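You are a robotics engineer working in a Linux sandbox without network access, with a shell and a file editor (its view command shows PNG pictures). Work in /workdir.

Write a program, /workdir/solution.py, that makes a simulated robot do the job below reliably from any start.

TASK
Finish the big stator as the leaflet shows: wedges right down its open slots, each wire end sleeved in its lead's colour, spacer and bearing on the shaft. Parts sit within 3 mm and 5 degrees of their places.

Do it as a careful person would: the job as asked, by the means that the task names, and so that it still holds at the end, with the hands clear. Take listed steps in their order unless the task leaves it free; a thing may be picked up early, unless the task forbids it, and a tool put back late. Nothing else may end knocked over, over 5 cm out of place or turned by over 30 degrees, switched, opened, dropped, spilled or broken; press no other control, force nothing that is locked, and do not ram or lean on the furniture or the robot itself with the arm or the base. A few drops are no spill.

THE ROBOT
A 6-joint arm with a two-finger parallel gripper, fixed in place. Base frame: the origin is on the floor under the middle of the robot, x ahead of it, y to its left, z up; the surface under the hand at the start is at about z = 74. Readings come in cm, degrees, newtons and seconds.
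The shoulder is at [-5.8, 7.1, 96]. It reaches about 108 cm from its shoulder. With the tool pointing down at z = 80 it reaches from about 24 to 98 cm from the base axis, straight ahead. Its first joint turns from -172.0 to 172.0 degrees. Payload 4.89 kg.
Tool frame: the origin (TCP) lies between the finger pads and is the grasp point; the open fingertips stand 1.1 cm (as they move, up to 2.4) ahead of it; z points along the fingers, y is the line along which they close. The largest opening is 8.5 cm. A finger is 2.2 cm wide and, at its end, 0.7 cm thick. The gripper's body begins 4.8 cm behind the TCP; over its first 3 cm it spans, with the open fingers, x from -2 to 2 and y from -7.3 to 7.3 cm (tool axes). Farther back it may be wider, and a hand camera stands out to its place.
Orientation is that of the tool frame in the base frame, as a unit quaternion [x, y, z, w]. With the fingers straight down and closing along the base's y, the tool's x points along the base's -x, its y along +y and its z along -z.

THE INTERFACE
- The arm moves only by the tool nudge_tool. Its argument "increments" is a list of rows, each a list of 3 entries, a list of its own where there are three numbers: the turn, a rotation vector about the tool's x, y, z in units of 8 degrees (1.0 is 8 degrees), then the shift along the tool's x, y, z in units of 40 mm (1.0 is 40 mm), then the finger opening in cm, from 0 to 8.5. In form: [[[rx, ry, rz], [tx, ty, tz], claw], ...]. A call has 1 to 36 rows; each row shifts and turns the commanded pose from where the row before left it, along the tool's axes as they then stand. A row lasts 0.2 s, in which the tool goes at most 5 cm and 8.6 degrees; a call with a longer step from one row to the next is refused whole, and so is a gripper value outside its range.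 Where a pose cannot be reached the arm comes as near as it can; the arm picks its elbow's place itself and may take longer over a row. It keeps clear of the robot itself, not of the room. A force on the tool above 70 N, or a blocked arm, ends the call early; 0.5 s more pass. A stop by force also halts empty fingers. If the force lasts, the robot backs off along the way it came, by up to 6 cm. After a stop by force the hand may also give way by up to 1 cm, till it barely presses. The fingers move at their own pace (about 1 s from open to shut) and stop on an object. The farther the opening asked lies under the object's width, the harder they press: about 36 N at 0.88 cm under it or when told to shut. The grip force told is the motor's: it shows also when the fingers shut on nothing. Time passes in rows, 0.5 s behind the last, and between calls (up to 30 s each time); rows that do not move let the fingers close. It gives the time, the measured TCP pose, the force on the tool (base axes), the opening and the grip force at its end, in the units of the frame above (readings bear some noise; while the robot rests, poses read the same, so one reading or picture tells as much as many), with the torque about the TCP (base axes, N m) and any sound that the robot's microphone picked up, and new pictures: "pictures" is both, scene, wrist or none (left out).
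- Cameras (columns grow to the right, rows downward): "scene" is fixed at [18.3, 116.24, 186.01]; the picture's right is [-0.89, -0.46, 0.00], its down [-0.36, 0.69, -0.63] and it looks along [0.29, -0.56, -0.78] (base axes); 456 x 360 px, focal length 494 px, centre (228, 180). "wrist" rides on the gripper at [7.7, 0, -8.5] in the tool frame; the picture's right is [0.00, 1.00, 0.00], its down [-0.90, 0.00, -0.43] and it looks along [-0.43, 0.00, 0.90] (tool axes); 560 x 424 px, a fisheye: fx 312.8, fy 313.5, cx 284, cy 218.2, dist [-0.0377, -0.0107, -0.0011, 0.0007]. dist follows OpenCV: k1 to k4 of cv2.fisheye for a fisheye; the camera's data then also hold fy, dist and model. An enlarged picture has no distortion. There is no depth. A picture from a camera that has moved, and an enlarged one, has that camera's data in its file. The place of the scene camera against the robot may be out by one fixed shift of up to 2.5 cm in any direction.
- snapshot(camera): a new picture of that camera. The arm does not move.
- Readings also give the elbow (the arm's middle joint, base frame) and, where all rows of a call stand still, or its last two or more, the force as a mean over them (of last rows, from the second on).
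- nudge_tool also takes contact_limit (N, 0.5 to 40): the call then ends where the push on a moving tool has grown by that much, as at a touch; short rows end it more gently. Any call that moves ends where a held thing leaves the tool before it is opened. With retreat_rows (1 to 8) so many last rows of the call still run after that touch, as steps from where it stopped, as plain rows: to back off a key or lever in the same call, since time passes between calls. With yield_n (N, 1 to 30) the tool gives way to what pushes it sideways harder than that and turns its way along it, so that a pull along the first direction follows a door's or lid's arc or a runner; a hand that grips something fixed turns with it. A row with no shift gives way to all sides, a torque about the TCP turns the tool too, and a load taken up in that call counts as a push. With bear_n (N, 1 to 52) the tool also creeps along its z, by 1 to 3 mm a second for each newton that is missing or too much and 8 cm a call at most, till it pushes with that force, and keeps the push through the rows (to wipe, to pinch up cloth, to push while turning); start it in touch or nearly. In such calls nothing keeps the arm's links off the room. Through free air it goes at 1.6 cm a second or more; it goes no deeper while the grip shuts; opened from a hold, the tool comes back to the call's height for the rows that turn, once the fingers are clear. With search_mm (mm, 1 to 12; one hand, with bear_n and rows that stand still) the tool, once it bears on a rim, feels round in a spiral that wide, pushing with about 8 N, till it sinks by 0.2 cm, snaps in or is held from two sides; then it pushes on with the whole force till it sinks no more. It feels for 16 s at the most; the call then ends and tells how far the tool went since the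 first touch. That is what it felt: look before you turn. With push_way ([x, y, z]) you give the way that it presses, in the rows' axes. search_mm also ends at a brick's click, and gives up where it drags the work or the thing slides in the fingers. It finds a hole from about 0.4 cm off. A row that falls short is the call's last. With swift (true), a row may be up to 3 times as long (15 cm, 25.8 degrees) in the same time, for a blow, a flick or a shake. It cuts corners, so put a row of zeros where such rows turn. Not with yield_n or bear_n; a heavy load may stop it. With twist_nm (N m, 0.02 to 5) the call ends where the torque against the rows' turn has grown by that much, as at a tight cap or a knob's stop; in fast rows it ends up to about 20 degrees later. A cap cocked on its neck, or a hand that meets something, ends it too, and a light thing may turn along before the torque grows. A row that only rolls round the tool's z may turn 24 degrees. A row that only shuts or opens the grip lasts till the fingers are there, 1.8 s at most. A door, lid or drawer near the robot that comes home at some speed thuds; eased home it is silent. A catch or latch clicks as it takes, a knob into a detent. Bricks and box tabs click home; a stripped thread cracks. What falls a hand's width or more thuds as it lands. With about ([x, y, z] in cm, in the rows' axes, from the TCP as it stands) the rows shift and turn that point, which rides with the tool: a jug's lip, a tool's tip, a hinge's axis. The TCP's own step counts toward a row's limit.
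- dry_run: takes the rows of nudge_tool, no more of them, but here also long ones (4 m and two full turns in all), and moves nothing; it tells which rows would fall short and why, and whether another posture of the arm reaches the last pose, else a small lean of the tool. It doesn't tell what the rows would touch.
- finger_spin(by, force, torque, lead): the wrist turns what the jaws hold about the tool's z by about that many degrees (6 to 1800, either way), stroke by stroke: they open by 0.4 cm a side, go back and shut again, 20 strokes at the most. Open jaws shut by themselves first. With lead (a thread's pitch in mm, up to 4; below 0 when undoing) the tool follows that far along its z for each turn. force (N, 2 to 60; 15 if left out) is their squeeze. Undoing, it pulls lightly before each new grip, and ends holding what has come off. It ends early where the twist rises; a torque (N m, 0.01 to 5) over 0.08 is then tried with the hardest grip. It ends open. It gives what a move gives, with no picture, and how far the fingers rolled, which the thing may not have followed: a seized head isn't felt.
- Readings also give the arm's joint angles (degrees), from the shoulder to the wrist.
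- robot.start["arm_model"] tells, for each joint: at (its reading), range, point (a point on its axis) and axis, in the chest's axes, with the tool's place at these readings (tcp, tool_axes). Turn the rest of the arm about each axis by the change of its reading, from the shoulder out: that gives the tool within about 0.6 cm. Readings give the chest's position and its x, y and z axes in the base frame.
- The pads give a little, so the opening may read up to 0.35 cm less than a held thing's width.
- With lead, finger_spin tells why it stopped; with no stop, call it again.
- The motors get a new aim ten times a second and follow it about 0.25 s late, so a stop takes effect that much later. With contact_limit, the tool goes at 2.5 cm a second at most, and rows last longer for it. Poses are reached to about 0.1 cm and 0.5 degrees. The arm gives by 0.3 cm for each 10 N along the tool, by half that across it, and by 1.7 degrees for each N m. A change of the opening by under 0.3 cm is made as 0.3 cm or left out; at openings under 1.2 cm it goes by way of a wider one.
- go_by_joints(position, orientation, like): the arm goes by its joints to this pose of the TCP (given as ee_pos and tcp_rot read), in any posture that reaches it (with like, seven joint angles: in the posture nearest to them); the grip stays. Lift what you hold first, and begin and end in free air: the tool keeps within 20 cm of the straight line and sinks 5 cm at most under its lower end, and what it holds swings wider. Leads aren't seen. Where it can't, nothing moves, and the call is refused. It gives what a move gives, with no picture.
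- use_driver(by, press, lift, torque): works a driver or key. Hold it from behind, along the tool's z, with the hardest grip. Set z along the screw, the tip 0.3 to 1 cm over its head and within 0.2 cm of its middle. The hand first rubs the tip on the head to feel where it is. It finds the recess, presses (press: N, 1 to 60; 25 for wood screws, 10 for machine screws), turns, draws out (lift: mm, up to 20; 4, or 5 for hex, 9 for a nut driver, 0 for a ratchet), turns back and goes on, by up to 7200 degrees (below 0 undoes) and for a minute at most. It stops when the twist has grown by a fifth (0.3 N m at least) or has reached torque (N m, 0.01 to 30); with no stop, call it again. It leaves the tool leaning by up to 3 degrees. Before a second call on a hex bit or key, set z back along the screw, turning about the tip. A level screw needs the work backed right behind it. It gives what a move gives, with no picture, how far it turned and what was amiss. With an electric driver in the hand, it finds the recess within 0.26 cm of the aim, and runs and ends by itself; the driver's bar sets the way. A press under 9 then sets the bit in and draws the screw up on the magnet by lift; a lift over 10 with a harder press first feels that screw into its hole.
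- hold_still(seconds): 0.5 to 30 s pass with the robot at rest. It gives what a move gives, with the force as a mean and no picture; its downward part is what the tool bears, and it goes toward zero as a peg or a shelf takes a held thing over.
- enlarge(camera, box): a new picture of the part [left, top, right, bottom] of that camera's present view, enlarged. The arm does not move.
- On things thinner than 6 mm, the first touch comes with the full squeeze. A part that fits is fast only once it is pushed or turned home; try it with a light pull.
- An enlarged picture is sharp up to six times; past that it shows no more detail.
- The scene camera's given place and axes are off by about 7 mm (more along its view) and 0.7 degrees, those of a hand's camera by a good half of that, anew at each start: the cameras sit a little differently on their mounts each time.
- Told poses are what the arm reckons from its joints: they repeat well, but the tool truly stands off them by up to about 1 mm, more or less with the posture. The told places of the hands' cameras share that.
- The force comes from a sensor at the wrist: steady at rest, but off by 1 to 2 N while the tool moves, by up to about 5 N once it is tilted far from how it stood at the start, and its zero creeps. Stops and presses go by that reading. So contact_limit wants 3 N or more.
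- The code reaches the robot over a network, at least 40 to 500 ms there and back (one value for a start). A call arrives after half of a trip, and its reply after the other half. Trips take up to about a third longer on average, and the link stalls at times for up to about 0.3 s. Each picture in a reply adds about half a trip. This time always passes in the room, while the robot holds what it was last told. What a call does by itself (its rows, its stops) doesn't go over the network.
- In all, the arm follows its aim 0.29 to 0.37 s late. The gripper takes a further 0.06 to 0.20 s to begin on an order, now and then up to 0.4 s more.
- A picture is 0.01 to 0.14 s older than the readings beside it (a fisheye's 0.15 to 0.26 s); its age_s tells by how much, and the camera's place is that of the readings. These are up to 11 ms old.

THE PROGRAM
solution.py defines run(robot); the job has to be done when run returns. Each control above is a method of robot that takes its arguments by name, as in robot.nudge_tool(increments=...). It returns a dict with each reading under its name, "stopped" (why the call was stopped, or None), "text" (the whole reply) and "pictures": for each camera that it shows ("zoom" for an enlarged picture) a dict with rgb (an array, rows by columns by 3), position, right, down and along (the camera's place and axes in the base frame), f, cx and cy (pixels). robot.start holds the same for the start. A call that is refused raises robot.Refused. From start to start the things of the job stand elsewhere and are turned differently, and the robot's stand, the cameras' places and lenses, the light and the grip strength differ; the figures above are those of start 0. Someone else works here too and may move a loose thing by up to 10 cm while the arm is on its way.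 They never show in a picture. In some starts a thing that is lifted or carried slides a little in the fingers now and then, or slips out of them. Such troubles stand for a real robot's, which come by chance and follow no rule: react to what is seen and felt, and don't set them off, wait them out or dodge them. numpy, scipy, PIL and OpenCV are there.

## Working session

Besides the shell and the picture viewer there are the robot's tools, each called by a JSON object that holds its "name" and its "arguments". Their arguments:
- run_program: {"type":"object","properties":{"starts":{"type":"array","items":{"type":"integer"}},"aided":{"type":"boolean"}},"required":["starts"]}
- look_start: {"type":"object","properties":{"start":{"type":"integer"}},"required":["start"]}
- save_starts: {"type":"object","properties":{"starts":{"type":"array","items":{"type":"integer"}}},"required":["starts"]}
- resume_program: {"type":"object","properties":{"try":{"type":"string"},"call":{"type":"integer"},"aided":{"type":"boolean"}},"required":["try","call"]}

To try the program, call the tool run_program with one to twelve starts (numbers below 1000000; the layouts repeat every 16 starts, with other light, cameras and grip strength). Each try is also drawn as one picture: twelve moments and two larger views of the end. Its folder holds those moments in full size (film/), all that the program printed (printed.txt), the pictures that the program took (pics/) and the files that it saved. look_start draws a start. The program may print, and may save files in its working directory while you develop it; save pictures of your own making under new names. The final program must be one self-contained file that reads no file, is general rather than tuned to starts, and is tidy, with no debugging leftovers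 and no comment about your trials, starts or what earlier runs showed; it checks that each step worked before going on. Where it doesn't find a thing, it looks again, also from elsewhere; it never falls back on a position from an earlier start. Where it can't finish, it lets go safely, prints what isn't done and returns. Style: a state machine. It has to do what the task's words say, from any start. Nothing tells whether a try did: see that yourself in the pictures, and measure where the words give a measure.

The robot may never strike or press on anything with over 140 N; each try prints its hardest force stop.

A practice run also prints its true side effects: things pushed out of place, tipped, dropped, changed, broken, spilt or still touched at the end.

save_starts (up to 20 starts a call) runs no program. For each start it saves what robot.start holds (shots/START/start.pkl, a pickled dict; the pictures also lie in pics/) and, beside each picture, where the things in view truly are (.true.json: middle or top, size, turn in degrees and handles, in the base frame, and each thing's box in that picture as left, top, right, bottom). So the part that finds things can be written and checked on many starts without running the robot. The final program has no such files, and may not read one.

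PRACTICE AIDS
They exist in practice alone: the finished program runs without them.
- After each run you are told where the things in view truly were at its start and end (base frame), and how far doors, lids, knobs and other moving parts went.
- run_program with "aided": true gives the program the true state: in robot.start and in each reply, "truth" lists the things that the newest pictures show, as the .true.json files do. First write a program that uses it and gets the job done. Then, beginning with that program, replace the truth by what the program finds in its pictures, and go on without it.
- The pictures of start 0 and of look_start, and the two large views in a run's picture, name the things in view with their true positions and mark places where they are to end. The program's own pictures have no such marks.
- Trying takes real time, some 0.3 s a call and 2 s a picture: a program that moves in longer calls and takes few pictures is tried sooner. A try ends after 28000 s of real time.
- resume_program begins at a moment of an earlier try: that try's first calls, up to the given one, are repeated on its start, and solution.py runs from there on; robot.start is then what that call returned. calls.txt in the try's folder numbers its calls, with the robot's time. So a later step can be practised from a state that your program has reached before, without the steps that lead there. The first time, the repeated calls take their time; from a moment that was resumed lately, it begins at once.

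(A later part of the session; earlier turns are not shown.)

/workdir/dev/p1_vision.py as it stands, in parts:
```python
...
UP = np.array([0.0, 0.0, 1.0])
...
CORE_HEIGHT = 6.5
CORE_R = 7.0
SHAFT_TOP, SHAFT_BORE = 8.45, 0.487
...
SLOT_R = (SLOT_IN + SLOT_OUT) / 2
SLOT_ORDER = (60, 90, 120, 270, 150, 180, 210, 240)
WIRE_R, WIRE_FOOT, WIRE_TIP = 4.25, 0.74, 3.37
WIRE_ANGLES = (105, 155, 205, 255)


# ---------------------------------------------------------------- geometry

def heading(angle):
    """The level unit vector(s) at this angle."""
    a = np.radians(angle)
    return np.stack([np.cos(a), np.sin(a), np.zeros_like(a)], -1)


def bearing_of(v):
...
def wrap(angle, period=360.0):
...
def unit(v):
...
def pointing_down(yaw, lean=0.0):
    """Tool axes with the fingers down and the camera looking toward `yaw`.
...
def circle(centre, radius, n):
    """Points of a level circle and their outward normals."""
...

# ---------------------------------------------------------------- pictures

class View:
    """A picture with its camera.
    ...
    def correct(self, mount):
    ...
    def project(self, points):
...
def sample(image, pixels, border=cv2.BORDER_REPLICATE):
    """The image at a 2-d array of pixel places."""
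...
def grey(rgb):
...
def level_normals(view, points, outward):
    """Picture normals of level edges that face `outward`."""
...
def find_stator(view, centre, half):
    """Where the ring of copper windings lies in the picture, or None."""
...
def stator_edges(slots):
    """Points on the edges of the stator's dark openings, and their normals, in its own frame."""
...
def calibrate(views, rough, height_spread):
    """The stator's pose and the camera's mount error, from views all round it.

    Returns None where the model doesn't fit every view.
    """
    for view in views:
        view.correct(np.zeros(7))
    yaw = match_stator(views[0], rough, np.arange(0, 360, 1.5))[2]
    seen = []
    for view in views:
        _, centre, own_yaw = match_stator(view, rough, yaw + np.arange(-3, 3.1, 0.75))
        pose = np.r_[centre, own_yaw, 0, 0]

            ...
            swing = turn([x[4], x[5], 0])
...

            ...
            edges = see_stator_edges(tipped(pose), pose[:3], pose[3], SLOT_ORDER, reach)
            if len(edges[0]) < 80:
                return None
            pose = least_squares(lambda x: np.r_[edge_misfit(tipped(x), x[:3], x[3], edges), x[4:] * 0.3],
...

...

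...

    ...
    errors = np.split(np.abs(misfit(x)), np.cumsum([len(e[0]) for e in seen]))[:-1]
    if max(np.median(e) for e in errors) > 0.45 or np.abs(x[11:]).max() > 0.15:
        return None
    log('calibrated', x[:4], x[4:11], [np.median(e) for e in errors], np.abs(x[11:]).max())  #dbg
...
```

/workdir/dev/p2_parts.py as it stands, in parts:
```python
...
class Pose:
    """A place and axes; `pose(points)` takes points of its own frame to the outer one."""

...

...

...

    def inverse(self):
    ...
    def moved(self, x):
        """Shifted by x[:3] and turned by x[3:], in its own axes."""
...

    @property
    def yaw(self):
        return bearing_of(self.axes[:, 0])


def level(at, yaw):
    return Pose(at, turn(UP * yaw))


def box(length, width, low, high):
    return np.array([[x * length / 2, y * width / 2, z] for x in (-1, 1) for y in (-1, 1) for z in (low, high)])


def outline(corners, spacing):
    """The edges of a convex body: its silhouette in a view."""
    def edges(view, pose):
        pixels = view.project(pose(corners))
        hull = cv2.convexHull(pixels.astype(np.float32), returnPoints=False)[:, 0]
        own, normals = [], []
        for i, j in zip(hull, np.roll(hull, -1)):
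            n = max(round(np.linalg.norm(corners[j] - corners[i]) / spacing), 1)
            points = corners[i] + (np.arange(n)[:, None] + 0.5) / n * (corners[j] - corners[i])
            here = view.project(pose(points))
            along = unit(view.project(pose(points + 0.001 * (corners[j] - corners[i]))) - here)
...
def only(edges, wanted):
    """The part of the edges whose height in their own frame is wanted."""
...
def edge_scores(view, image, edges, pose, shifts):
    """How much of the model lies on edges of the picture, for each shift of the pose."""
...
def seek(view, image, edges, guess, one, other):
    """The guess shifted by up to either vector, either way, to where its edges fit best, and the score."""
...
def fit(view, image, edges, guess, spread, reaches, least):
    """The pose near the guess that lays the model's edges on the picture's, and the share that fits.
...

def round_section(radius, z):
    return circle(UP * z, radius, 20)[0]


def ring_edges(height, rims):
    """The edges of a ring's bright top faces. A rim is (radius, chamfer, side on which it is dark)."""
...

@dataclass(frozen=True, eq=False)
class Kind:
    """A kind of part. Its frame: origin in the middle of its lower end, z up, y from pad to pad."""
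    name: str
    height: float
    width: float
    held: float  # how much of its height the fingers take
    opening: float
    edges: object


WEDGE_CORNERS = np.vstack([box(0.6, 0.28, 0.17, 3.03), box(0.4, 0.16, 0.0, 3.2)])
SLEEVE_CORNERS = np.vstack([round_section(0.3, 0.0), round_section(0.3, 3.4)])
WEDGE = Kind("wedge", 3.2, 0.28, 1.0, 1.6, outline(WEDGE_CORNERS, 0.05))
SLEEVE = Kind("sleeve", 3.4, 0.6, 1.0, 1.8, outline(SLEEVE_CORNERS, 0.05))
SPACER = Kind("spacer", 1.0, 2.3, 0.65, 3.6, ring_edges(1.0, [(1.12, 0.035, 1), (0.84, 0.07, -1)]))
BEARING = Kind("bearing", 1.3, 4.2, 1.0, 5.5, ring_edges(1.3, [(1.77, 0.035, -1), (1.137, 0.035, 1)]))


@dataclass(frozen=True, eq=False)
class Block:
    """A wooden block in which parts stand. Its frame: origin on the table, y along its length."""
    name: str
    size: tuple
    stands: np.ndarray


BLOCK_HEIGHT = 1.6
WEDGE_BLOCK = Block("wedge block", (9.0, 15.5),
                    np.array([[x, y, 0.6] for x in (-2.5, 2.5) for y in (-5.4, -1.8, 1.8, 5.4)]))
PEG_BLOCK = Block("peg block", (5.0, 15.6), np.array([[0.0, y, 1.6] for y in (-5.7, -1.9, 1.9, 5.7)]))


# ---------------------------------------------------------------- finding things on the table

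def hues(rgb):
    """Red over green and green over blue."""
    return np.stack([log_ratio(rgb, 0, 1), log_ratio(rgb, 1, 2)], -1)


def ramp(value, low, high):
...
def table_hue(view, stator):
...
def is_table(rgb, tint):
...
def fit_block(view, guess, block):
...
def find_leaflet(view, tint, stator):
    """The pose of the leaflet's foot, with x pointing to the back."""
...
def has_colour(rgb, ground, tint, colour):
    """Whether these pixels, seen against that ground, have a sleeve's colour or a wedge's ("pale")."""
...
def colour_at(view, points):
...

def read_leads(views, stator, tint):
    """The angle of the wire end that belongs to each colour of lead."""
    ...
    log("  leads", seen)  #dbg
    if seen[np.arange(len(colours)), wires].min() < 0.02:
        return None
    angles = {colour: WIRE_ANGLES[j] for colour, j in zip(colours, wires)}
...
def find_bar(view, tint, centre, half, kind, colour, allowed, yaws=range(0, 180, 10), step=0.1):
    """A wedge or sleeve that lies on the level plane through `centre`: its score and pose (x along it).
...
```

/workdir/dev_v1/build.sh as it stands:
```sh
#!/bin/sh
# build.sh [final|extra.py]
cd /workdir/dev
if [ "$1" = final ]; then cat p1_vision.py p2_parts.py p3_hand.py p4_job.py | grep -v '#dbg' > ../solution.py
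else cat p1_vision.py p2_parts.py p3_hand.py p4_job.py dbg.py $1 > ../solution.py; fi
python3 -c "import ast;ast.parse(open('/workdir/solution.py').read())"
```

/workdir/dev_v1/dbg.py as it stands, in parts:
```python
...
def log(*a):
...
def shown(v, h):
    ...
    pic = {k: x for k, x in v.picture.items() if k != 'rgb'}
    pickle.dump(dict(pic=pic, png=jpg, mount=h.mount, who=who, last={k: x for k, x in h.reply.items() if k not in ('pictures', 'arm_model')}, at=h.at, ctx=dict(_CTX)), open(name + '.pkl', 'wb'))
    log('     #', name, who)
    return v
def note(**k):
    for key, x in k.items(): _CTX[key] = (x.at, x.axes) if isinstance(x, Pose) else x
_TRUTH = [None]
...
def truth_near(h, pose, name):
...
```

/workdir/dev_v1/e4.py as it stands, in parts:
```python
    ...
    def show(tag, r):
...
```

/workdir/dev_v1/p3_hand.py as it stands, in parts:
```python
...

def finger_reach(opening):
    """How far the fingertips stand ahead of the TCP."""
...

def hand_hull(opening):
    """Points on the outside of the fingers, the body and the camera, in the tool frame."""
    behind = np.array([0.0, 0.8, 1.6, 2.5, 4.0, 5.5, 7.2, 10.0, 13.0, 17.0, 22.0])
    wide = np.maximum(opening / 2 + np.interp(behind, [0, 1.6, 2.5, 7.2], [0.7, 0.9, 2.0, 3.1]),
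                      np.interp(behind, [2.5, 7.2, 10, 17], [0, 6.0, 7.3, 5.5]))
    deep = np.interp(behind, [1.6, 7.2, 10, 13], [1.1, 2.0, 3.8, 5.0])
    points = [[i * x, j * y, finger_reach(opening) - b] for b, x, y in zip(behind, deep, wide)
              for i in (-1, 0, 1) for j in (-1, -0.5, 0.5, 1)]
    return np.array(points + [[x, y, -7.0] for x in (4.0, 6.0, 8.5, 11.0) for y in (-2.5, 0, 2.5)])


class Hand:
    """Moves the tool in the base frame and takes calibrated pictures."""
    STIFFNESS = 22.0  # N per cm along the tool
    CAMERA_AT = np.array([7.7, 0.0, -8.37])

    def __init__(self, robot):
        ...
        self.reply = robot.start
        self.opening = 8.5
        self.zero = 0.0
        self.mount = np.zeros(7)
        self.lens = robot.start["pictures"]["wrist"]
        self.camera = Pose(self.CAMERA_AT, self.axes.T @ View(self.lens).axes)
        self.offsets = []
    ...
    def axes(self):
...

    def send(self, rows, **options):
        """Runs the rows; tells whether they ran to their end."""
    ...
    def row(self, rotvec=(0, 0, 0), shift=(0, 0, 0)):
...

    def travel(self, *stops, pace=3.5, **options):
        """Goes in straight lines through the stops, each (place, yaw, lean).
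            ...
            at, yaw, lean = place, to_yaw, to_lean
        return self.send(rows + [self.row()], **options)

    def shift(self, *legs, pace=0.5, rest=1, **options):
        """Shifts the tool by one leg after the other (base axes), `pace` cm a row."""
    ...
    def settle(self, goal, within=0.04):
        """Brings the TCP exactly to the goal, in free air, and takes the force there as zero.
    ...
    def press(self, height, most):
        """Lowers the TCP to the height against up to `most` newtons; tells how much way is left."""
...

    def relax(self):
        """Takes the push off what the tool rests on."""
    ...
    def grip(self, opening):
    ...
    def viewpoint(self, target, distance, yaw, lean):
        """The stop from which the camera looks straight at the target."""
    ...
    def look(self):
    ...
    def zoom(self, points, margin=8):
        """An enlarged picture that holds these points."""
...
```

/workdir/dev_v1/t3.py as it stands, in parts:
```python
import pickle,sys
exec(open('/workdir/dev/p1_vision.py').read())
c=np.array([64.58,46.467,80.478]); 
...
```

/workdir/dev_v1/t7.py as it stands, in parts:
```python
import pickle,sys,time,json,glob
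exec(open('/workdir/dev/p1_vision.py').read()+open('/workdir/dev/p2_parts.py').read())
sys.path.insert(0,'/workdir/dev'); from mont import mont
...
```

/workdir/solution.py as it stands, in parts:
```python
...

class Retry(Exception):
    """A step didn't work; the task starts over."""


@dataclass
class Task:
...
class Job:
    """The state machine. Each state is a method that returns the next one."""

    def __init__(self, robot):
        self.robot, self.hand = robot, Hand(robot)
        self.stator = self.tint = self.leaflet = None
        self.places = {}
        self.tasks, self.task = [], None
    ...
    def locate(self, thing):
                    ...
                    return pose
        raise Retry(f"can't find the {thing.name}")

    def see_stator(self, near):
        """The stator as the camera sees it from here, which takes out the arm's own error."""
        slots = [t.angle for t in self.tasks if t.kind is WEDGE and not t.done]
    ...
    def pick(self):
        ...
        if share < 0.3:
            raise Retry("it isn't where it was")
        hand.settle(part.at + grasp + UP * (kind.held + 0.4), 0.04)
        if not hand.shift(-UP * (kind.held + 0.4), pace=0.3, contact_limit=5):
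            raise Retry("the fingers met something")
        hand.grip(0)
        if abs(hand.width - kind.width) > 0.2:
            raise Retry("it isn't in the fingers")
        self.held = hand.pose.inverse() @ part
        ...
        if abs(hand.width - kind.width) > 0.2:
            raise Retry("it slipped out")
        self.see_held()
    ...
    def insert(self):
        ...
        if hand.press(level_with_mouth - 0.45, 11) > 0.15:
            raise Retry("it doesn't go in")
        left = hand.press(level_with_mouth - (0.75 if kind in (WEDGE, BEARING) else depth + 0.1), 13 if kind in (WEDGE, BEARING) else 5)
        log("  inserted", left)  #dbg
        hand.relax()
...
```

View /workdir/m.png

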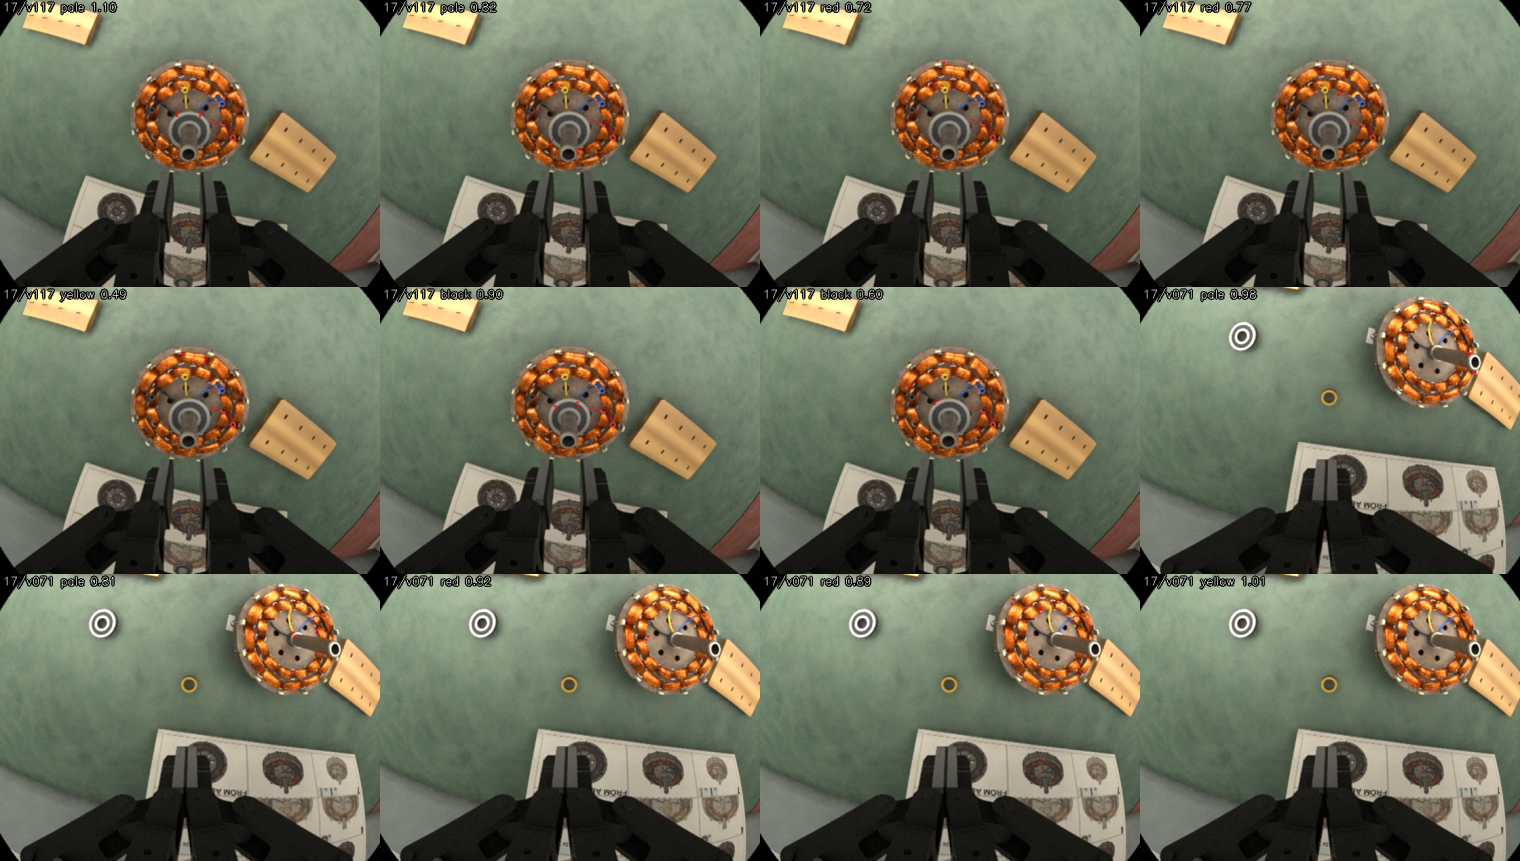

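```bash
cd /workdir && python3 - <<'E'
s=open('dev/p3_hand.py').read()
a=s.index('def hand_hull'); b=s.index('class Hand')
s=s[:a]+'''def hand_hull(opening):
    """Points on the outside of the fingers, the body and the camera, in the tool frame."""
    behind = np.r_[0:8:0.8, 8:25:1.5]
    wide = np.maximum(opening / 2 + np.interp(behind, [0, 1.6, 2.5, 7.2], [0.7, 0.9, 2.0, 3.1]),
                      np.interp(behind, [2.5, 7.2, 10, 17], [0, 6.0, 7.3, 5.5]))
    deep = np.interp(behind, [1.8, 4, 7.2, 10, 13], [FINGER_HALF, 1.8, 2.0, 3.8, 5.0])
    points = [[i * x, j * y, finger_reach(opening) - b] for b, x, y in zip(behind, deep, wide)
              for i in (-1, -0.5, 0, 0.5, 1) for j in (-1, -0.75, -0.5, 0.5, 0.75, 1)]
    return np.array(points + [[x, y, z] for x in np.r_[3:12:1.6] for y in (-2.5, 0, 2.5) for z in (-7, -9, -11)])


'''+s[b:]
s=s.replace('''def finger_reach(opening):''','''FINGER_HALF = 1.1


def finger_reach(opening):''')
s=s.replace('''        self.opening = 8.5
''','''        self.opening = self.WIDEST
''')
s=s.replace('''    CAMERA_AT = np.array([7.7, 0.0, -8.37])
''','''    WIDEST = 8.5
    CAMERA_AT = np.array([7.7, 0.0, -8.37])
    FLANGE, WRIST_LINK, WRIST_ASIDE, ARM = 24.2, 10.0, 13.4, 81.5
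''')
s=s.replace('''        self.lens = robot.start["pictures"]["wrist"]
''','''        self.base = np.add(robot.start["chest position"], robot.start["arm_model"]["point"][0])
        self.lens = robot.start["pictures"]["wrist"]
''')
s=s.replace('''    def send(self, rows, **options):''','''    @property
    def holds(self):
        return self.opening == 0 and self.width > 0.12

    def wrist(self, place, yaw, lean):
        """The middles of the three wrist joints with the tool at this stop."""
        along = pointing_down(yaw, lean)[:, 2]
        last = place - self.FLANGE * along
        out = last - self.base
        left = heading(bearing_of(out) + np.degrees(np.arccos(min(self.WRIST_ASIDE / np.hypot(*out[:2]), 1))))
        middle = last + self.WRIST_LINK * unit(np.cross(left, along))
        return np.array([middle - self.WRIST_ASIDE * left, middle, last])

    def spare_reach(self, place, yaw, lean):
        return self.ARM - np.linalg.norm(self.wrist(place, yaw, lean)[0] - self.base)

    def within_reach(self, place, yaw, lean):
        """The stop, drawn toward the robot as far as the arm needs."""
        while self.spare_reach(place, yaw, lean) < 0.3 and np.hypot(*place[:2]) > 40:
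            place = place - 0.25 * heading(bearing_of(place))
        return place, yaw, lean

    def send(self, rows, **options):''')
s=s.replace('''    def travel(self, *stops, pace=3.5, **options):''','''    def travel(self, *stops, pace=3.2):''')
s=s.replace('''        return self.send(rows + [self.row()], **options)

    def shift''','''        held = self.holds
        if not self.send(rows + [self.row()]):
            raise Retry("it slipped out" if held and not self.holds else "the arm was stopped on its way")

    def shift''')
s=s.replace('''    def relax(self):''','''    def feel_down(self, depth):
        """Lowers the tool by up to `depth` till it touches something; tells whether it did."""
        return not self.shift(-UP * depth, pace=0.15, rest=2, contact_limit=4)

    def relax(self):''')
s=s.replace('''class Hand:''','''class Retry(Exception):
    """A step didn't work; the task starts over."""


class Hand:''')
open('dev/p3_hand.py','w').write(s)

s=open('dev/p2_parts.py').read()
a=s.index('@dataclass(frozen=True, eq=False)\nclass Kind'); b=s.index('@dataclass(frozen=True, eq=False)\nclass Block')
s=s[:a]+'''@dataclass(frozen=True, eq=False)
class Block:
    """A wooden block in which parts stand. Its frame: origin on the table, y along its length."""
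    name: str
    size: tuple
    stands: np.ndarray
    pegs: float  # how far they rise over its top


@dataclass(frozen=True, eq=False)
class Kind:
    """A kind of part. Its frame: origin in the middle of its lower end, z up, y from pad to pad."""
    name: str
    height: float
    width: float
    held: float  # how much of its height the fingers take
    opening: float
    edges: object
    play: tuple  # how far it may be off its mouth along x and y and still go in
    push_fit: bool = False
    block: Block = None
    lying: object = None  # its edges when it lies along x


def slender(corners, height, thickness):
    """The edges of a wedge or sleeve, standing and lying."""
    return dict(edges=outline(corners, 0.05),
                lying=outline(corners[:, [2, 0, 1]] + [-height / 2, 0, thickness / 2], 0.05))


BLOCK_HEIGHT = 1.6
WEDGE_BLOCK = Block("wedge block", (9.0, 15.5), pegs=0.0,
                    stands=np.array([[x, y, 0.6] for x in (-2.5, 2.5) for y in (-5.4, -1.8, 1.8, 5.4)]))
PEG_BLOCK = Block("peg block", (5.0, 15.6), pegs=2.0,
                  stands=np.array([[0.0, y, BLOCK_HEIGHT] for y in (-5.7, -1.9, 1.9, 5.7)]))

WEDGE = Kind("wedge", 3.2, 0.28, held=1.0, opening=1.6, play=(0.15, 0.09), push_fit=True, block=WEDGE_BLOCK,
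             **slender(np.vstack([box(0.6, 0.28, 0.17, 3.03), box(0.4, 0.16, 0.0, 3.2)]), 3.2, 0.28))
SLEEVE = Kind("sleeve", 3.4, 0.6, held=1.0, opening=1.8, play=(0.11, 0.11), block=PEG_BLOCK,
              **slender(np.vstack([circle(UP * z, 0.3, 20)[0] for z in (0, 3.4)]), 3.4, 0.6))
SPACER = Kind("spacer", 1.0, 2.3, held=0.65, opening=3.6, play=(0.09, 0.09),
              edges=ring_edges(1.0, [(1.12, 0.035, 1), (0.84, 0.07, -1)]))
BEARING = Kind("bearing", 1.3, 4.2, held=1.0, opening=5.5, play=(0.09, 0.09), push_fit=True,
               edges=ring_edges(1.3, [(1.77, 0.035, -1), (1.137, 0.035, 1)]))


'''+s[s.index('# ---------------------------------------------------------------- finding things on the table'):]
s=s.replace('''def round_section(radius, z):
    return circle(UP * z, radius, 20)[0]


''','')
s=s.replace('''def read_leads(''','''def stands_at(view, tint, pose, kind, colour, span):
    """The wedge or sleeve that stands within `span` of the pose, and how sure that is."""
    top = only(kind.edges, lambda z: z > kind.height - 1.5)
    pose, score = seek(view, view.rgb, top, pose, span * pose.axes[:, 0], span * pose.axes[:, 1])
    face = box(0.25, 0.06, kind.height, kind.height) if kind is WEDGE else circle(UP * kind.height, 0.24, 12)[0]
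    ground = colour_at(view, pose(circle(UP * (kind.height - 1.5), 1.2, 16)[0]))
    return pose, score * has_colour(colour_at(view, pose(face)), ground, tint, colour)


def read_leads(''')
s+='''

def fit_bar(view, tint, near, half, kind, colour):
    """The exact pose of the wedge or sleeve that lies near this point, and how sure that is."""
    pose = find_bar(view, tint, near + UP * kind.width, half, kind, colour, lambda points: True,
                    range(0, 180, 5), 0.05)[1]
    if pose is None:
        return None, 0.0
    pose = pose.moved([0, 0, -kind.width, 0, 0, 0])
    pose = seek(view, view.rgb, kind.lying, pose, 0.3 * pose.axes[:, 0], 0.2 * pose.axes[:, 1])[0]
    pose = fit(view, view.rgb, kind.lying, pose, [0.1, 0.1, 0, 0, 0, 3], (0.12, 0.08, 0.05), 3)[0]
    return pose, edge_scores(view, view.rgb, kind.lying, pose, np.zeros((1, 3)))[0]
'''
open('dev/p2_parts.py','w').write(s)
E
cat > dev/p4_job.py <<'E'


# ---------------------------------------------------------------- the table

class Table:
    """What is known to stand on the table, and the room that it leaves."""

    def __init__(self, stator, overview):
        self.stator, self.overview = stator, overview
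        self.top = stator.at[2] - CORE_HEIGHT
        self.tint = table_hue(overview, stator)
        self.leaflet = find_leaflet(overview, self.tint, stator) or stator @ Pose([9, 0, -CORE_HEIGHT])
        self.places = {}
        self.posts = {kind.block: [kind.block.stands[0, 2] + kind.height] * len(kind.block.stands)
                      for kind in (WEDGE, SLEEVE)}
        for thing in (WEDGE_BLOCK, PEG_BLOCK, SPACER, BEARING):
            self.spot(overview, thing, stator.at, 45)

    def on_top(self, place):
        return np.r_[place[:2], self.top]

    def spot(self, view, thing, centre, half):
        """Looks for a block or a ring in the picture and notes its pose."""
        find = find_block if isinstance(thing, Block) else find_ring
        pose = find(view, self.tint, self.on_top(centre), half, thing)
        if pose:
            self.places[thing] = pose
        return pose

    def polar(self, points):
        """The distance from the shaft and the angle round it, which is 180 at the front."""
        x, y, _ = np.moveaxis(self.stator.inverse()(points), -1, 0)
        return np.hypot(x, y), np.degrees(np.arctan2(y, x)) % 360

    def beside_block(self, block, points):
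        x, y, _ = self.places[block].inverse()(points).T
        return np.maximum(abs(x) - block.size[0] / 2, abs(y) - block.size[1] / 2)

    def gaps(self, points, but=None):
        """The distance from each point to the nearest thing."""
        def from_post(at, radius, top):
            return np.maximum(np.linalg.norm((points - at)[:, :2], axis=1) - radius, points[:, 2] - top)

        core = self.stator.at
        gaps = [from_post(core, radius, core[2] + top) for radius, top in
                ((CORE_R + 0.15, WEDGE_PROUD), (BEARING.width / 2, BEARING_TOP), (0.75, SHAFT_TOP))]
        gaps += [from_post(self.stator(WIRE_R * heading(a)), 0.3, core[2] + WIRE_FOOT + SLEEVE.height)
                 for a in WIRE_ANGLES]
        x, y, z = self.leaflet.inverse()(points).T
        gaps.append(np.maximum(abs(y) - 24, 0.45 * z - 0.89 * x))
        for thing, pose in self.places.items():
            if isinstance(thing, Block):
                gaps.append(np.maximum(self.beside_block(thing, points), points[:, 2] - self.top - BLOCK_HEIGHT))
                gaps += [from_post(pose(stand), 0.35, self.top + top)
                         for stand, top in zip(thing.stands, self.posts[thing])]
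            elif thing is not but:
                gaps.append(from_post(pose.at, thing.width / 2, pose.at[2] + thing.height))
        return np.min(gaps, 0)

    def in_sight(self, view, points):
        """Whether the camera sees these points past the stator, and in front of the leaflet."""
        share = np.linspace(0, 1, 12)[:, None, None]
        rays = points + share * (view.at - points) * (self.stator.at[2] + SHAFT_TOP - self.top) / (view.at[2] - self.top)
        hidden = self.polar(rays)[0] < np.where(rays[..., 2] < self.stator.at[2] + 1.5, CORE_R + 0.3, 1.5)
        x, y, _ = self.leaflet.inverse()(points).T
        return ~hidden.any(0) & ((x < 0) | (abs(y) > 22))

    def lookouts(self, near):
        """Places that between them show the whole table, the nearest first."""
        places = [self.on_top(self.stator(r * heading(a)))
                  for r, angles in ((14, (60, 120, 180, 240, 300)), (32, (70, 110, 155, 205, 250, 290)))
                  for a in angles]
        return [self.on_top(near)] + sorted(places, key=lambda place: np.linalg.norm((place - near)[:2]))

    def free_place(self, near):
        """A place on the bare table in front of the stator, with room all round."""
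        places = np.array([self.on_top(self.stator(r * heading(a)))
                           for r in range(16, 33, 4) for a in range(130, 231, 10)])
        around = places[:, None] + np.vstack([circle(0, r, 12)[0] for r in (2, 5, 8)])
        bare = is_table(sample(self.overview.rgb, self.overview.project(around)), self.tint).mean(1)
        merit = np.minimum(self.gaps(places + UP * 0.1), 13) + 15 * bare - 0.08 * np.linalg.norm(places - near, axis=1)
        return places[np.argmax(merit)]


# ---------------------------------------------------------------- the job

@dataclass
class Task:
    name: str
    kind: Kind
    colour: str = ""
    angle: float = 0.0
    done: bool = False


class Job:
    """The state machine. Each state is a method that returns the next one.

    survey -> choose -> find -> pick -> carry -> insert -> seat or check -> choose ... -> park
    A wedge or sleeve that has fallen goes find -> search -> gather -> carry, by way of
    lay_down where it lies awkwardly. Any trouble leads to recover.
    """

    MOST_TROUBLES = 16  # for one part
    ROUND = 13.0  # parts are carried round the stator at this distance from its shaft
    FLAT_LEAN = 60.0  # of the tool, where it takes a lying part by its end

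    def __init__(self, robot):
        self.robot, self.hand = robot, Hand(robot)
        self.table = self.stator = None
        self.tasks, self.task = [], None
        self.troubles = 0
        self.last_seen = None
        self.part = None  # its pose where it stands or lies
        self.held = None  # its pose in the tool frame
        self.rest_lean = 0.0  # the tool's lean at which it can be let go on the table
        self.mouth = None

    def run(self):
        state = self.survey
        while state:
            log("STATE", state.__name__, self.task and self.task.name)  #dbg
            note(job=self, state=state.__name__)  #dbg
            try:
                state = state()
            except (Retry, self.robot.Refused) as trouble:
                print(f"{self.task.name if self.task else 'survey'}: {trouble}")
                log("RETRY", trouble)  #dbg
                self.troubles += 1
                state = self.recover if self.troubles < self.MOST_TROUBLES + 4 else None
        left = [task.name for task in self.tasks if not task.done] if self.tasks else ["everything"]
        print("Not done: " + ", ".join(left) if left else "The stator is finished.")

    # ---- moving about

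    @property
    def cruise(self):
        """The TCP's height at which the hand clears the shaft."""
        return self.stator.at[2] + SHAFT_TOP + 6.5

    def room(self, stop, opening, floor=-np.inf, but=None):
        """How far hand and wrist stay clear of things at this stop; below `floor` nothing counts."""
        points = Pose(stop[0], pointing_down(*stop[1:]))(hand_hull(opening))
        points[:, 2] = np.maximum(points[:, 2], floor)
        return min(self.table.gaps(points, but).min(), self.table.gaps(self.hand.wrist(*stop)).min() - 6)

    def merit(self, stop, opening, floor, but=None):
        """Ranks the ways to stand at a place: room and reach first, then the least turn and lean."""
        place, yaw, lean = stop
        swing = abs(wrap(yaw - bearing_of(place) + 7))
        spare = min(self.room(stop, opening, floor, but), self.hand.spare_reach(place + 3 * UP, yaw, lean), 1.5)
        return spare - 0.002 * swing - 0.1 * max(swing - 150, 0)

    def route(self, place, yaw, lean, height):
        """Stops that lead up to the height, round the stator's front and to above the place."""
        hand = self.hand
        (r0, a0), (r1, a1) = self.table.polar(hand.at), self.table.polar(place)
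        a0, a1 = a1 if r0 < 2 else a0, a0 if r1 < 2 else a1
        ends = np.array([[r0, a0, wrap(hand.yaw - bearing_of(hand.at)), hand.lean],
                         [r1, a1, wrap(yaw - bearing_of(place)), lean]])
        steps = np.linspace(*ends, int((np.ptp(ends, axis=0) / [8, 20, 30, 20]).max()) + 3)
        stops = [(np.r_[hand.at[:2], max(hand.at[2], height)], hand.yaw, hand.lean)]
        for i, (r, angle, swing, tilt) in enumerate(steps):
            at = self.stator(max(r, self.ROUND * hand.holds) * heading(angle))
            at[2] = max(height, hand.at[2] * (i == 0), place[2] * (i == len(steps) - 1))
            stops.append((at, bearing_of(at) + swing, tilt))
        stops.append((np.r_[place[:2], max(place[2], height)], yaw, lean))
        return [hand.within_reach(*stop) for stop in stops]

    def go(self, place, yaw, lean=0.0):
        """Goes to the place: the empty hand over everything, a part no higher than it needs to."""
        hand = self.hand
        lowest = self.stator.at[2] + 2.0 + np.linalg.norm(self.held.at) if hand.holds else self.cruise
        for height in np.arange(lowest, self.cruise + 7, 3):
            stops = self.route(place, yaw, lean, height)
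            if min(self.room(stop, hand.width) for stop in stops[:-1]) > 2:
                break
        hand.travel(*stops, (place, yaw, lean))

    def look_at(self, place, turn_by=0):
        """A picture of the place, from another side after each trouble."""
        hand = self.hand
        hand.opening = hand.WIDEST
        yaw = bearing_of(place) + (0, 35, -35)[(self.troubles + turn_by) % 3]
        place = hand.viewpoint(self.table.on_top(place), 33, yaw, 0)[0]
        self.go(*hand.within_reach(np.r_[place[:2], self.cruise], yaw, 0))
        return hand.look()

    # ---- seeing things

    def locate(self, thing):
        """Looks for a block or a ring where it was last seen, then all over the table."""
        table = self.table
        near = table.places[thing].at if thing in table.places else self.last_seen
        for i, lookout in enumerate(table.lookouts(near)):
            view = self.look_at(lookout, i)
            pose = table.spot(view, thing, lookout, 24)
            if pose and np.linalg.norm(pose.at - lookout) > 6:
                view = self.look_at(pose.at, i)
                pose = table.spot(view, thing, pose.at, 16)
            if pose and isinstance(thing, Block):
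                pose = fit_block(view, pose, thing)
            if pose:
                return pose
        self.troubles += 4
        raise Retry(f"can't find the {thing.name}")

    def surfaces(self, view, lookout):
        """The level surfaces on which a fallen part may lie: middle, radius and which points belong."""
        table = self.table
        blocks = [thing for thing in table.places if isinstance(thing, Block)]

        def on(block):
            return lambda points: table.in_sight(view, points) & (table.beside_block(block, points) < 0)

        def on_table(points):
            return np.all([table.in_sight(view, points)] + [table.beside_block(b, points) > 0 for b in blocks], 0)

        return [(lookout, 20, on_table)] + [(table.places[block].at + UP * BLOCK_HEIGHT, 9, on(block)) for block in blocks
                                            if np.linalg.norm(table.places[block].at - lookout) < 20]

    def see_lying(self, near, half):
        """The pose of the task's part where it lies near this point, from an enlarged picture, or None."""
        view = self.hand.zoom(circle(near, half + 2.5, 12)[0])
        pose, score = fit_bar(view, self.table.tint, near, half, self.task.kind, self.task.colour)
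        log("  lying", near, pose and pose.at, pose and pose.yaw, score)  #dbg
        return pose if score > 0.55 else None

    def see_part(self, pose):
        """An enlarged picture of the task's part at this pose, and the image in which its edges show."""
        kind = self.task.kind
        view = self.hand.zoom(pose(box(kind.width + 0.6, kind.width + 0.6, 0, kind.height)))
        return view, view.rgb if kind.block else grey(view.rgb)

    def see_held(self, *spans):
        """Measures the part in the fingers: whether it has slid down, and where it is within the spans."""
        hand, kind = self.hand, self.task.kind
        if not hand.holds:
            raise Retry("it slipped out")
        pose = hand.pose @ self.held
        view, image = self.see_part(pose)
        edges = only(kind.edges, lambda z: z < 1.4)
        before = max(edge_scores(view, image, edges, pose, np.outer(np.linspace(-0.25, 0.25, 21), UP)))
        slid, score = seek(view, image, edges, Pose(pose.at - UP * 0.6, pose.axes), UP * 0.35, 0.06 * hand.axes[:, 1])
        log("  slide", before, score, slid.at - pose.at)  #dbg
        if score > before + 0.12 and hand.lean < self.FLAT_LEAN / 2:
            pose = Pose(np.r_[pose.at[:2], slid.at[2]], pose.axes)
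        if spans:
            pose, score = seek(view, image, edges, pose, *spans)
        log("  held", (hand.pose @ self.held).inverse()(pose.at), score, hand.width)  #dbg
        truth_near(hand, pose @ Pose(UP * kind.height / 2), kind.name)  #dbg
        self.held = hand.pose.inverse() @ pose

    def see_stator(self):
        """The stator as the camera sees it from here, which takes out the arm's own error."""
        own, outward = stator_edges([task.angle for task in self.tasks if task.kind is WEDGE and not task.done])
        close = np.linalg.norm((self.stator(own) - self.hand.at)[:, :2], axis=1) < 8
        own, outward = own[close], outward[close]
        view = self.hand.zoom(self.stator(own))

        def edges(view, pose):
            return own, level_normals(view, pose(own), outward @ pose.axes.T)[1]

        pose, share = fit(view, grey(view.rgb), edges, self.stator, [0.1, 0.1, 0, 0, 0, 0], (0.15, 0.08, 0.05), 4)
        log("  stator", pose.at - self.stator.at, share, len(own))  #dbg
        return pose if share * len(own) > 20 and np.linalg.norm(pose.at - self.stator.at) < 0.25 else self.stator

    def mouth_on(self, stator):
        """Where the task's part goes in; x is the way of a wedge's broad side."""
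        kind, angle = self.task.kind, self.task.angle
        if kind is WEDGE:
            return stator @ level(SLOT_R * heading(angle), angle + 90)
        if kind is SLEEVE:
            return stator @ level(WIRE_R * heading(angle) + UP * WIRE_TIP, angle + 180)
        return stator @ Pose(UP * SHAFT_TOP)

    # ---- states

    def survey(self):
        """Finds the stator, calibrates the hand camera on it and reads its leads."""
        hand = self.hand
        rough = None
        if self.troubles % 2 == 0:
            scene = View(self.robot.snapshot(camera="scene")["pictures"]["scene"])
            rough = find_stator(scene, np.array([45, 0, 81.0]), 90)
        if rough is None:
            rough = 70 * heading((30, 0, 60, -30)[self.troubles // 2 % 4]) + 81 * UP
        hand.travel(hand.within_reach(*hand.viewpoint(rough, 40, bearing_of(rough), 8)))
        overview = hand.look()
        rough = find_stator(overview, rough, 30)
        if rough is None:
            raise Retry("can't find the stator")
        rough = rough - UP * 0.55
        azimuth = bearing_of(rough) + (0, 25, -25)[self.troubles % 3]
        views = []
        for yaw, lean, distance in ((0, 10, 28), (-80, 0, 26), (0, -20, 28), (80, 0, 26)):
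            hand.travel(hand.within_reach(*hand.viewpoint(rough + UP, distance, azimuth + yaw, lean)))
            views.append(hand.zoom(np.vstack([circle(rough, 7.3, 12)[0], rough + UP * 9])))
        stator, _ = calibrate(views, rough, 2.0)

        hand.opening = 0
        hand.travel((stator(UP * (SHAFT_TOP + 5 + finger_reach(0))), azimuth, 0),
                    (stator(UP * (SHAFT_TOP + 1 + finger_reach(0))), azimuth, 0))
        if not hand.feel_down(1.8):
            raise Retry("can't feel the shaft")
        felt = np.r_[stator.at[:2], hand.at[2] - finger_reach(0) - SHAFT_TOP]
        log("  felt", felt[2], stator.at[2])  #dbg
        hand.shift(UP * 3, pace=1)
        self.stator, hand.mount = calibrate(views, felt, 0.01)

        self.table = Table(self.stator, overview.correct(hand.mount))
        leads = read_leads(views, self.stator, self.table.tint)
        self.tasks = ([Task(f"wedge at {angle} degrees", WEDGE, "pale", angle) for angle in SLOT_ORDER]
                      + [Task("spacer", SPACER), Task("bearing", BEARING)]
                      + [Task(f"{colour} sleeve", SLEEVE, colour, leads[colour]) for colour in SLEEVE_ORDER])
        return self.choose

    def choose(self):
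        task = next((task for task in self.tasks if not task.done), None)
        if task is not self.task:
            self.task, self.troubles, self.last_seen = task, 0, self.stator.at
        return self.find if task and self.troubles < self.MOST_TROUBLES else self.park

    def find(self):
        """Finds the part where it stands: a ring on the table, a wedge or sleeve in its block."""
        table, kind = self.table, self.task.kind
        if not kind.block:
            self.part = self.locate(kind)
            return self.pick
        block = kind.block
        pose = self.locate(block)
        view = self.hand.zoom(pose(box(*block.size, 0, 5)))
        table.places[block] = pose = fit_block(view, pose, block) or pose
        stands = [pose @ Pose(stand) for stand in block.stands]
        colours = SLEEVE_ORDER if kind is SLEEVE else [self.task.colour]
        sure = {colour: np.array([stands_at(view, table.tint, stand, kind, colour, 0.15)[1] for stand in stands])
                for colour in colours}
        log("  stands", *sure.values())  #dbg
        table.posts[block] = np.where(np.max(list(sure.values()), 0) > 0.45,
                                      block.stands[:, 2] + kind.height, BLOCK_HEIGHT + block.pegs)
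        best = np.argmax(sure[self.task.colour])
        self.part = stands[best]
        return self.pick if sure[self.task.colour][best] > 0.45 else self.search

    def pick(self):
        """Takes the standing part by its top."""
        hand, kind, part = self.hand, self.task.kind, self.part
        grasp = UP * (kind.height - kind.held)
        yaws = part.yaw + np.array([0, 180]) if kind.block else bearing_of(part.at) + np.arange(-120, 121, 10)
        floor = self.table.top + (7.0 if kind.block else 0.9)
        stops = [(part.at + grasp - pointing_down(yaw, lean)[:, 2] * finger_reach(kind.width), yaw, lean)
                 for yaw in yaws for lean in (0, -5, -10, -15, -20, 10, 20)]
        place, yaw, lean = max(stops, key=lambda s: self.merit(s, kind.opening, floor, kind) - 0.04 * abs(s[2]))
        grasp = place - part.at
        hand.opening = kind.opening
        self.go(place + UP * (kind.held + 1.5), yaw, lean)

        part = level(part.at, yaw)
        view, image = self.see_part(part)
        if kind.block:
            part, score = stands_at(view, self.table.tint, part, kind, self.task.colour, 0.3)
        else:
            part, score = seek(view, image, kind.edges, part, *(0.35 * part.axes.T[:2]))
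        log("  part", part.at, part.at - self.part.at, score, yaw, lean)  #dbg
        if score < 0.35:
            raise Retry("it isn't where it was")
        hand.settle(part.at + grasp + UP * (kind.held + 0.4))
        if not hand.shift(-UP * (kind.held + 0.4), pace=0.3, contact_limit=5):
            raise Retry("the fingers met something")
        hand.grip(0)
        if abs(hand.width - kind.width) > 0.2:
            hand.grip(kind.opening)
            raise Retry("it isn't in the fingers")
        self.held, self.rest_lean = hand.pose.inverse() @ part, 50.0 if kind.block else lean
        self.table.places.pop(kind, None)
        hand.shift(UP * 3.0, pace=0.3)
        self.see_held(0.15 * part.axes[:, 0], 0.12 * part.axes[:, 1])
        return self.carry

    def search(self):
        """Looks for a fallen wedge or sleeve, first where it was lost."""
        kind = self.task.kind
        for i, lookout in enumerate(self.table.lookouts(self.last_seen)):
            view = self.look_at(lookout, i)
            for middle, radius, belongs in self.surfaces(view, lookout):
                tried = []

                def allowed(points):
                    return np.all([belongs(points)] + [np.linalg.norm(points - at, axis=1) > 2 for at in tried], 0)

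                for _ in range(3):
                    score, pose = find_bar(view, self.table.tint, middle + UP * kind.width, radius, kind,
                                           self.task.colour, allowed)
                    log("  bar", score, pose and pose.at)  #dbg
                    if score < 0.25:
                        break
                    tried.append(pose.at)
                    self.part = self.see_lying(pose.at - UP * kind.width, 0.6)
                    if self.part:
                        self.last_seen = self.part.at
                        return self.gather
        self.troubles += 4
        raise Retry("can't find it")

    def grasps(self, part):
        """The ways to take a lying part, each (stop, opening, preference); first those by its end."""
        length = self.task.kind.height

        def stop(point, x, yaw, lean, opening):
            return (point - pointing_down(yaw, lean) @ [x, 0, finger_reach(opening)], yaw, lean), opening

        for yaw in (part.yaw, part.yaw + 180):
            yield *stop(part.at + (length / 2 - 0.7) * heading(yaw), -FINGER_HALF, yaw, self.FLAT_LEAN, 1.8), 0.6
            for x in (0, -1, 1, -2, 2):
                yield *stop(part.at, x, yaw, 0, 1.8), -0.1 * abs(x)
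                yield *stop(part.at, x, yaw, 0, 1.1), -0.1 * abs(x) - 0.35
            for x in (0, -0.9, 0.9):
                yield *stop(part.at, x, yaw + 90, 0, length + 1.0), -0.1 * abs(x) - 0.3
            for x, lean in ((FINGER_HALF, -15), (-FINGER_HALF, 15)):
                yield *stop(part.at, x, yaw, lean, 1.8), -0.25
                yield *stop(part.at, x, yaw + 90, lean, length + 1.0), -0.45

    def gather(self):
        """Takes up a lying wedge or sleeve: by its end with the tool laid over, else as there is room."""
        hand, kind, part = self.hand, self.task.kind, self.part
        merits = [(self.merit(stop, opening, part.at[2] + 0.9), liking) for stop, opening, liking in self.grasps(part)]
        choice = int(np.argmax([merit + liking if merit > 0 else merit - 2 for merit, liking in merits]))
        (place, yaw, lean), hand.opening, _ = list(self.grasps(part))[choice]
        log("  grasp", choice, merits[choice], yaw, lean, hand.opening)  #dbg
        self.go(place + UP * 3, yaw, lean)

        seen = self.see_lying(part.at, 1.0)
        if seen is None:
            raise Retry("it isn't where it was")
        part = level(seen.at, part.yaw + wrap(seen.yaw - part.yaw, 180))
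        (place, yaw, lean), opening, _ = list(self.grasps(part))[choice]
        hand.travel((place + UP * 2, yaw, lean))
        hand.settle(place + UP * 1.0, 0.08)
        if not hand.feel_down(3.0):
            raise Retry("nothing lies under the fingers")
        surface = part.at + UP * (hand.at[2] - place[2])
        log("  touched", surface[2] - part.at[2])  #dbg
        hand.grip(0)
        if not hand.holds:
            hand.grip(opening)
            raise Retry("it isn't in the fingers")

        along = heading(hand.yaw) if opening < kind.height else part.axes[:, 0]
        side = np.cross(UP, along)
        flat = kind is SLEEVE or hand.width > 0.44
        lying = np.stack([side, UP, along] if flat else [-UP, side, along], 1)
        middle = surface + UP * (kind.width / 2 if flat else 0.3)
        self.held, self.rest_lean = hand.pose.inverse() @ Pose(middle - along * kind.height / 2, lying), lean
        hand.shift(UP * 2.0, pace=0.3)
        if lean < self.FLAT_LEAN:
            return self.lay_down
        self.see_held(0.3 * along, 0.15 * side)
        return self.carry

    def lay_down(self):
        """Lays what the fingers hold on a free place of the table."""
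        hand = self.hand
        self.troubles += 1
        place = self.table.free_place(hand.at)
        yaw = bearing_of(place) + (0 if hand.width > 1 else 90)
        tips = pointing_down(yaw, self.rest_lean) @ [0, 0, finger_reach(hand.width)]
        self.go(place - tips + UP * 4, yaw, self.rest_lean)
        hand.feel_down(5.0)
        hand.grip(min(hand.width + 1.2, hand.WIDEST))
        hand.shift(UP * 3)
        self.last_seen = place
        return self.choose

    def carry(self):
        """Brings the part upright over its mouth."""
        kind, mouth = self.task.kind, self.mouth_on(self.stator)
        up = self.held.axes[:, 2]
        lean = np.degrees(np.arctan2(up[0], -up[2]))
        yaws = [mouth.yaw]
        if kind is WEDGE:
            yaws = mouth.yaw - bearing_of(pointing_down(0, lean) @ self.held.axes[:, 0]) + np.array([0, 180])
        stops = [(mouth.at + UP * 2 - pointing_down(yaw, lean) @ self.held.at, yaw, lean) for yaw in yaws]
        self.go(*max(stops, key=lambda stop: self.merit(stop, kind.width, self.stator.at[2] + 6)))
        return self.insert

    def insert(self):
        """Sets the part into its mouth; where it lands on the rim, tries the places round about."""
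        hand, kind = self.hand, self.task.kind
        self.mouth = mouth = self.mouth_on(self.see_stator())
        self.see_held()
        entry = mouth.at - hand.axes @ self.held.at
        for step in ((0, 0), (0, 1), (0, -1), (1, 0), (-1, 0), (1, 1), (-1, -1), (1, -1), (-1, 1),
                     (0, 2), (0, -2), (2, 0), (-2, 0)):
            hand.settle(entry + mouth.axes @ np.r_[np.multiply(step, kind.play), 0.3])
            if not hand.holds or hand.press(entry[2] - 0.45, 6 if kind is SLEEVE else 11) < 0.15:
                break
            log("  missed", step)  #dbg
            hand.relax()
            hand.shift(UP * 0.3)
        else:
            raise Retry("it doesn't go in")
        if hand.holds:
            depth = 0.75 if kind.push_fit else 0.1 + (WIRE_TIP - WIRE_FOOT if kind is SLEEVE else SHAFT_TOP - SPACER_FOOT)
            left = hand.press(entry[2] - depth, 13 if kind.push_fit else 5)
            log("  inserted", left)  #dbg
            hand.relax()
        hand.grip(hand.width + 1.0)
        hand.shift(UP * (kind.held + 0.8))
        return self.seat if kind.push_fit else self.check

    def seat(self):
        """Pushes a wedge or the bearing home with the fingertips, and feels that it is."""
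        hand, mouth = self.hand, self.mouth
        if self.task.kind is WEDGE:
            opening, yaw, start = 0, mouth.yaw + 90, WEDGE.height + 0.2
            home = mouth.at + UP * WEDGE_PROUD - 0.5 * heading(yaw)
        else:
            opening, yaw, start = 1.8, hand.yaw, BEARING.height + 0.2
            home = mouth.at + UP * (BEARING_TOP - SHAFT_TOP)
        home[2] += finger_reach(opening)
        above = np.r_[home[:2], mouth.at[2] + start + finger_reach(opening)]
        hand.travel((np.r_[hand.at[:2], above[2] + 2], hand.yaw, hand.lean))
        hand.opening = opening
        hand.travel((above + UP * 2, yaw, 0), (above, yaw, 0))
        hand.settle(above, 0.06)
        hand.press(home[2], 48)
        if hand.push < 40:
            hand.shift(-UP * 0.3, pace=0.15, rest=2)
        proud, push = hand.at[2] - home[2], hand.push
        log("  seated", proud, push)  #dbg
        hand.shift(UP * 3)
        if proud > 0.22 and self.troubles < self.MOST_TROUBLES:
            self.troubles += 4
            return self.seat
        if abs(proud) > 0.22 or push < 3:
            raise Retry("it isn't in its place")
        self.task.done = True
        return self.choose

    def check(self):
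        """Sees that a sleeve or the spacer sits where it should."""
        hand, kind = self.hand, self.task.kind
        hand.shift(UP * 2, pace=1)
        place = level(np.r_[self.mouth.at[:2], self.stator.at[2] + (WIRE_FOOT if kind is SLEEVE else SPACER_FOOT)], hand.yaw)
        view, image = self.see_part(place)
        pose, score = seek(view, image, kind.edges, place, *(0.2 * place.axes.T[:2]))
        log("  check", pose.at - place.at, score)  #dbg
        if score < 0.1:
            raise Retry("it isn't in its place")
        self.task.done = True
        return self.choose

    def recover(self):
        """Gets the hand clear and empty."""
        hand = self.hand
        self.last_seen = hand.at
        hand.shift(UP * 3)
        if not self.tasks:
            return self.survey if self.troubles < 8 else None
        return self.lay_down if hand.holds else self.choose

    def park(self):
        self.look_at(self.stator([-8, 0, 0]))
        return None


def run(robot):
    Job(robot).run()
E
python3 - <<'E'
s=open('/workdir/dev/p1_vision.py').read()
s=s.replace('''SLOT_ORDER = (60, 90, 120, 270, 150, 180, 210, 240)
''','')
s=s.replace('''WIRE_ANGLES = (105, 155, 205, 255)
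''','''WIRE_ANGLES = (105, 155, 205, 255)
WEDGE_PROUD, SPACER_FOOT, BEARING_TOP = 1.07, 1.25, 3.55

# The leaflet's order.
SLOT_ORDER = (60, 90, 120, 270, 150, 180, 210, 240)
SLEEVE_ORDER = ("blue", "red", "black", "yellow")


class Retry(Exception):
    """A step didn't work; the task starts over."""
''')
s=s.replace('''    """The stator's pose and the camera's mount error, from views all round it.

    Returns None where the model doesn't fit every view.
    """''','''    """The stator's pose and the camera's mount error, from views all round it."""''')
s=s.replace('''            if len(edges[0]) < 80:
                return None''','''            if len(edges[0]) < 80:
                raise Retry("the stator doesn't show well")''')
s=s.replace('''.max() > 0.15:
        return None''','''.max() > 0.15:
        raise Retry("the views of the stator don't agree")''')
open('/workdir/dev/p1_vision.py','w').write(s)
s=open('/workdir/dev/p3_hand.py').read()
s=s.replace('''class Retry(Exception):
    """A step didn't work; the task starts over."""


''','')
open('/workdir/dev/p3_hand.py','w').write(s)
s=open('/workdir/dev/p2_parts.py').read()
s=s.replace('''.min() < 0.02:
        return None''','''.min() < 0.02:
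        raise Retry("can't tell the leads' colours")''')
open('/workdir/dev/p2_parts.py','w').write(s)
s=open('/workdir/dev/dbg.py').read()
s=s.replace('''def note(**k):
    for key, x in k.items(): _CTX[key] = (x.at, x.axes) if isinstance(x, Pose) else x''','''_JOB = [None]
def note(job, state): _JOB[0] = job; _CTX['state'] = state
def _ctx():
    j = _JOB[0]; c = dict(_CTX)
    if j is None: return c
    k = dict(task=j.task and j.task.name, tint=j.table and j.table.tint, stator=j.stator, held=j.held, part=j.part, mouth=j.mouth)
    c.update({a: (x.at, x.axes) if isinstance(x, Pose) else x for a, x in k.items()})
    return c''').replace("ctx=dict(_CTX)","ctx=_ctx()")
open('/workdir/dev/dbg.py','w').write(s)
E
sh dev/build.sh; wc -l solution.py
```

```text
1462 solution.py
```

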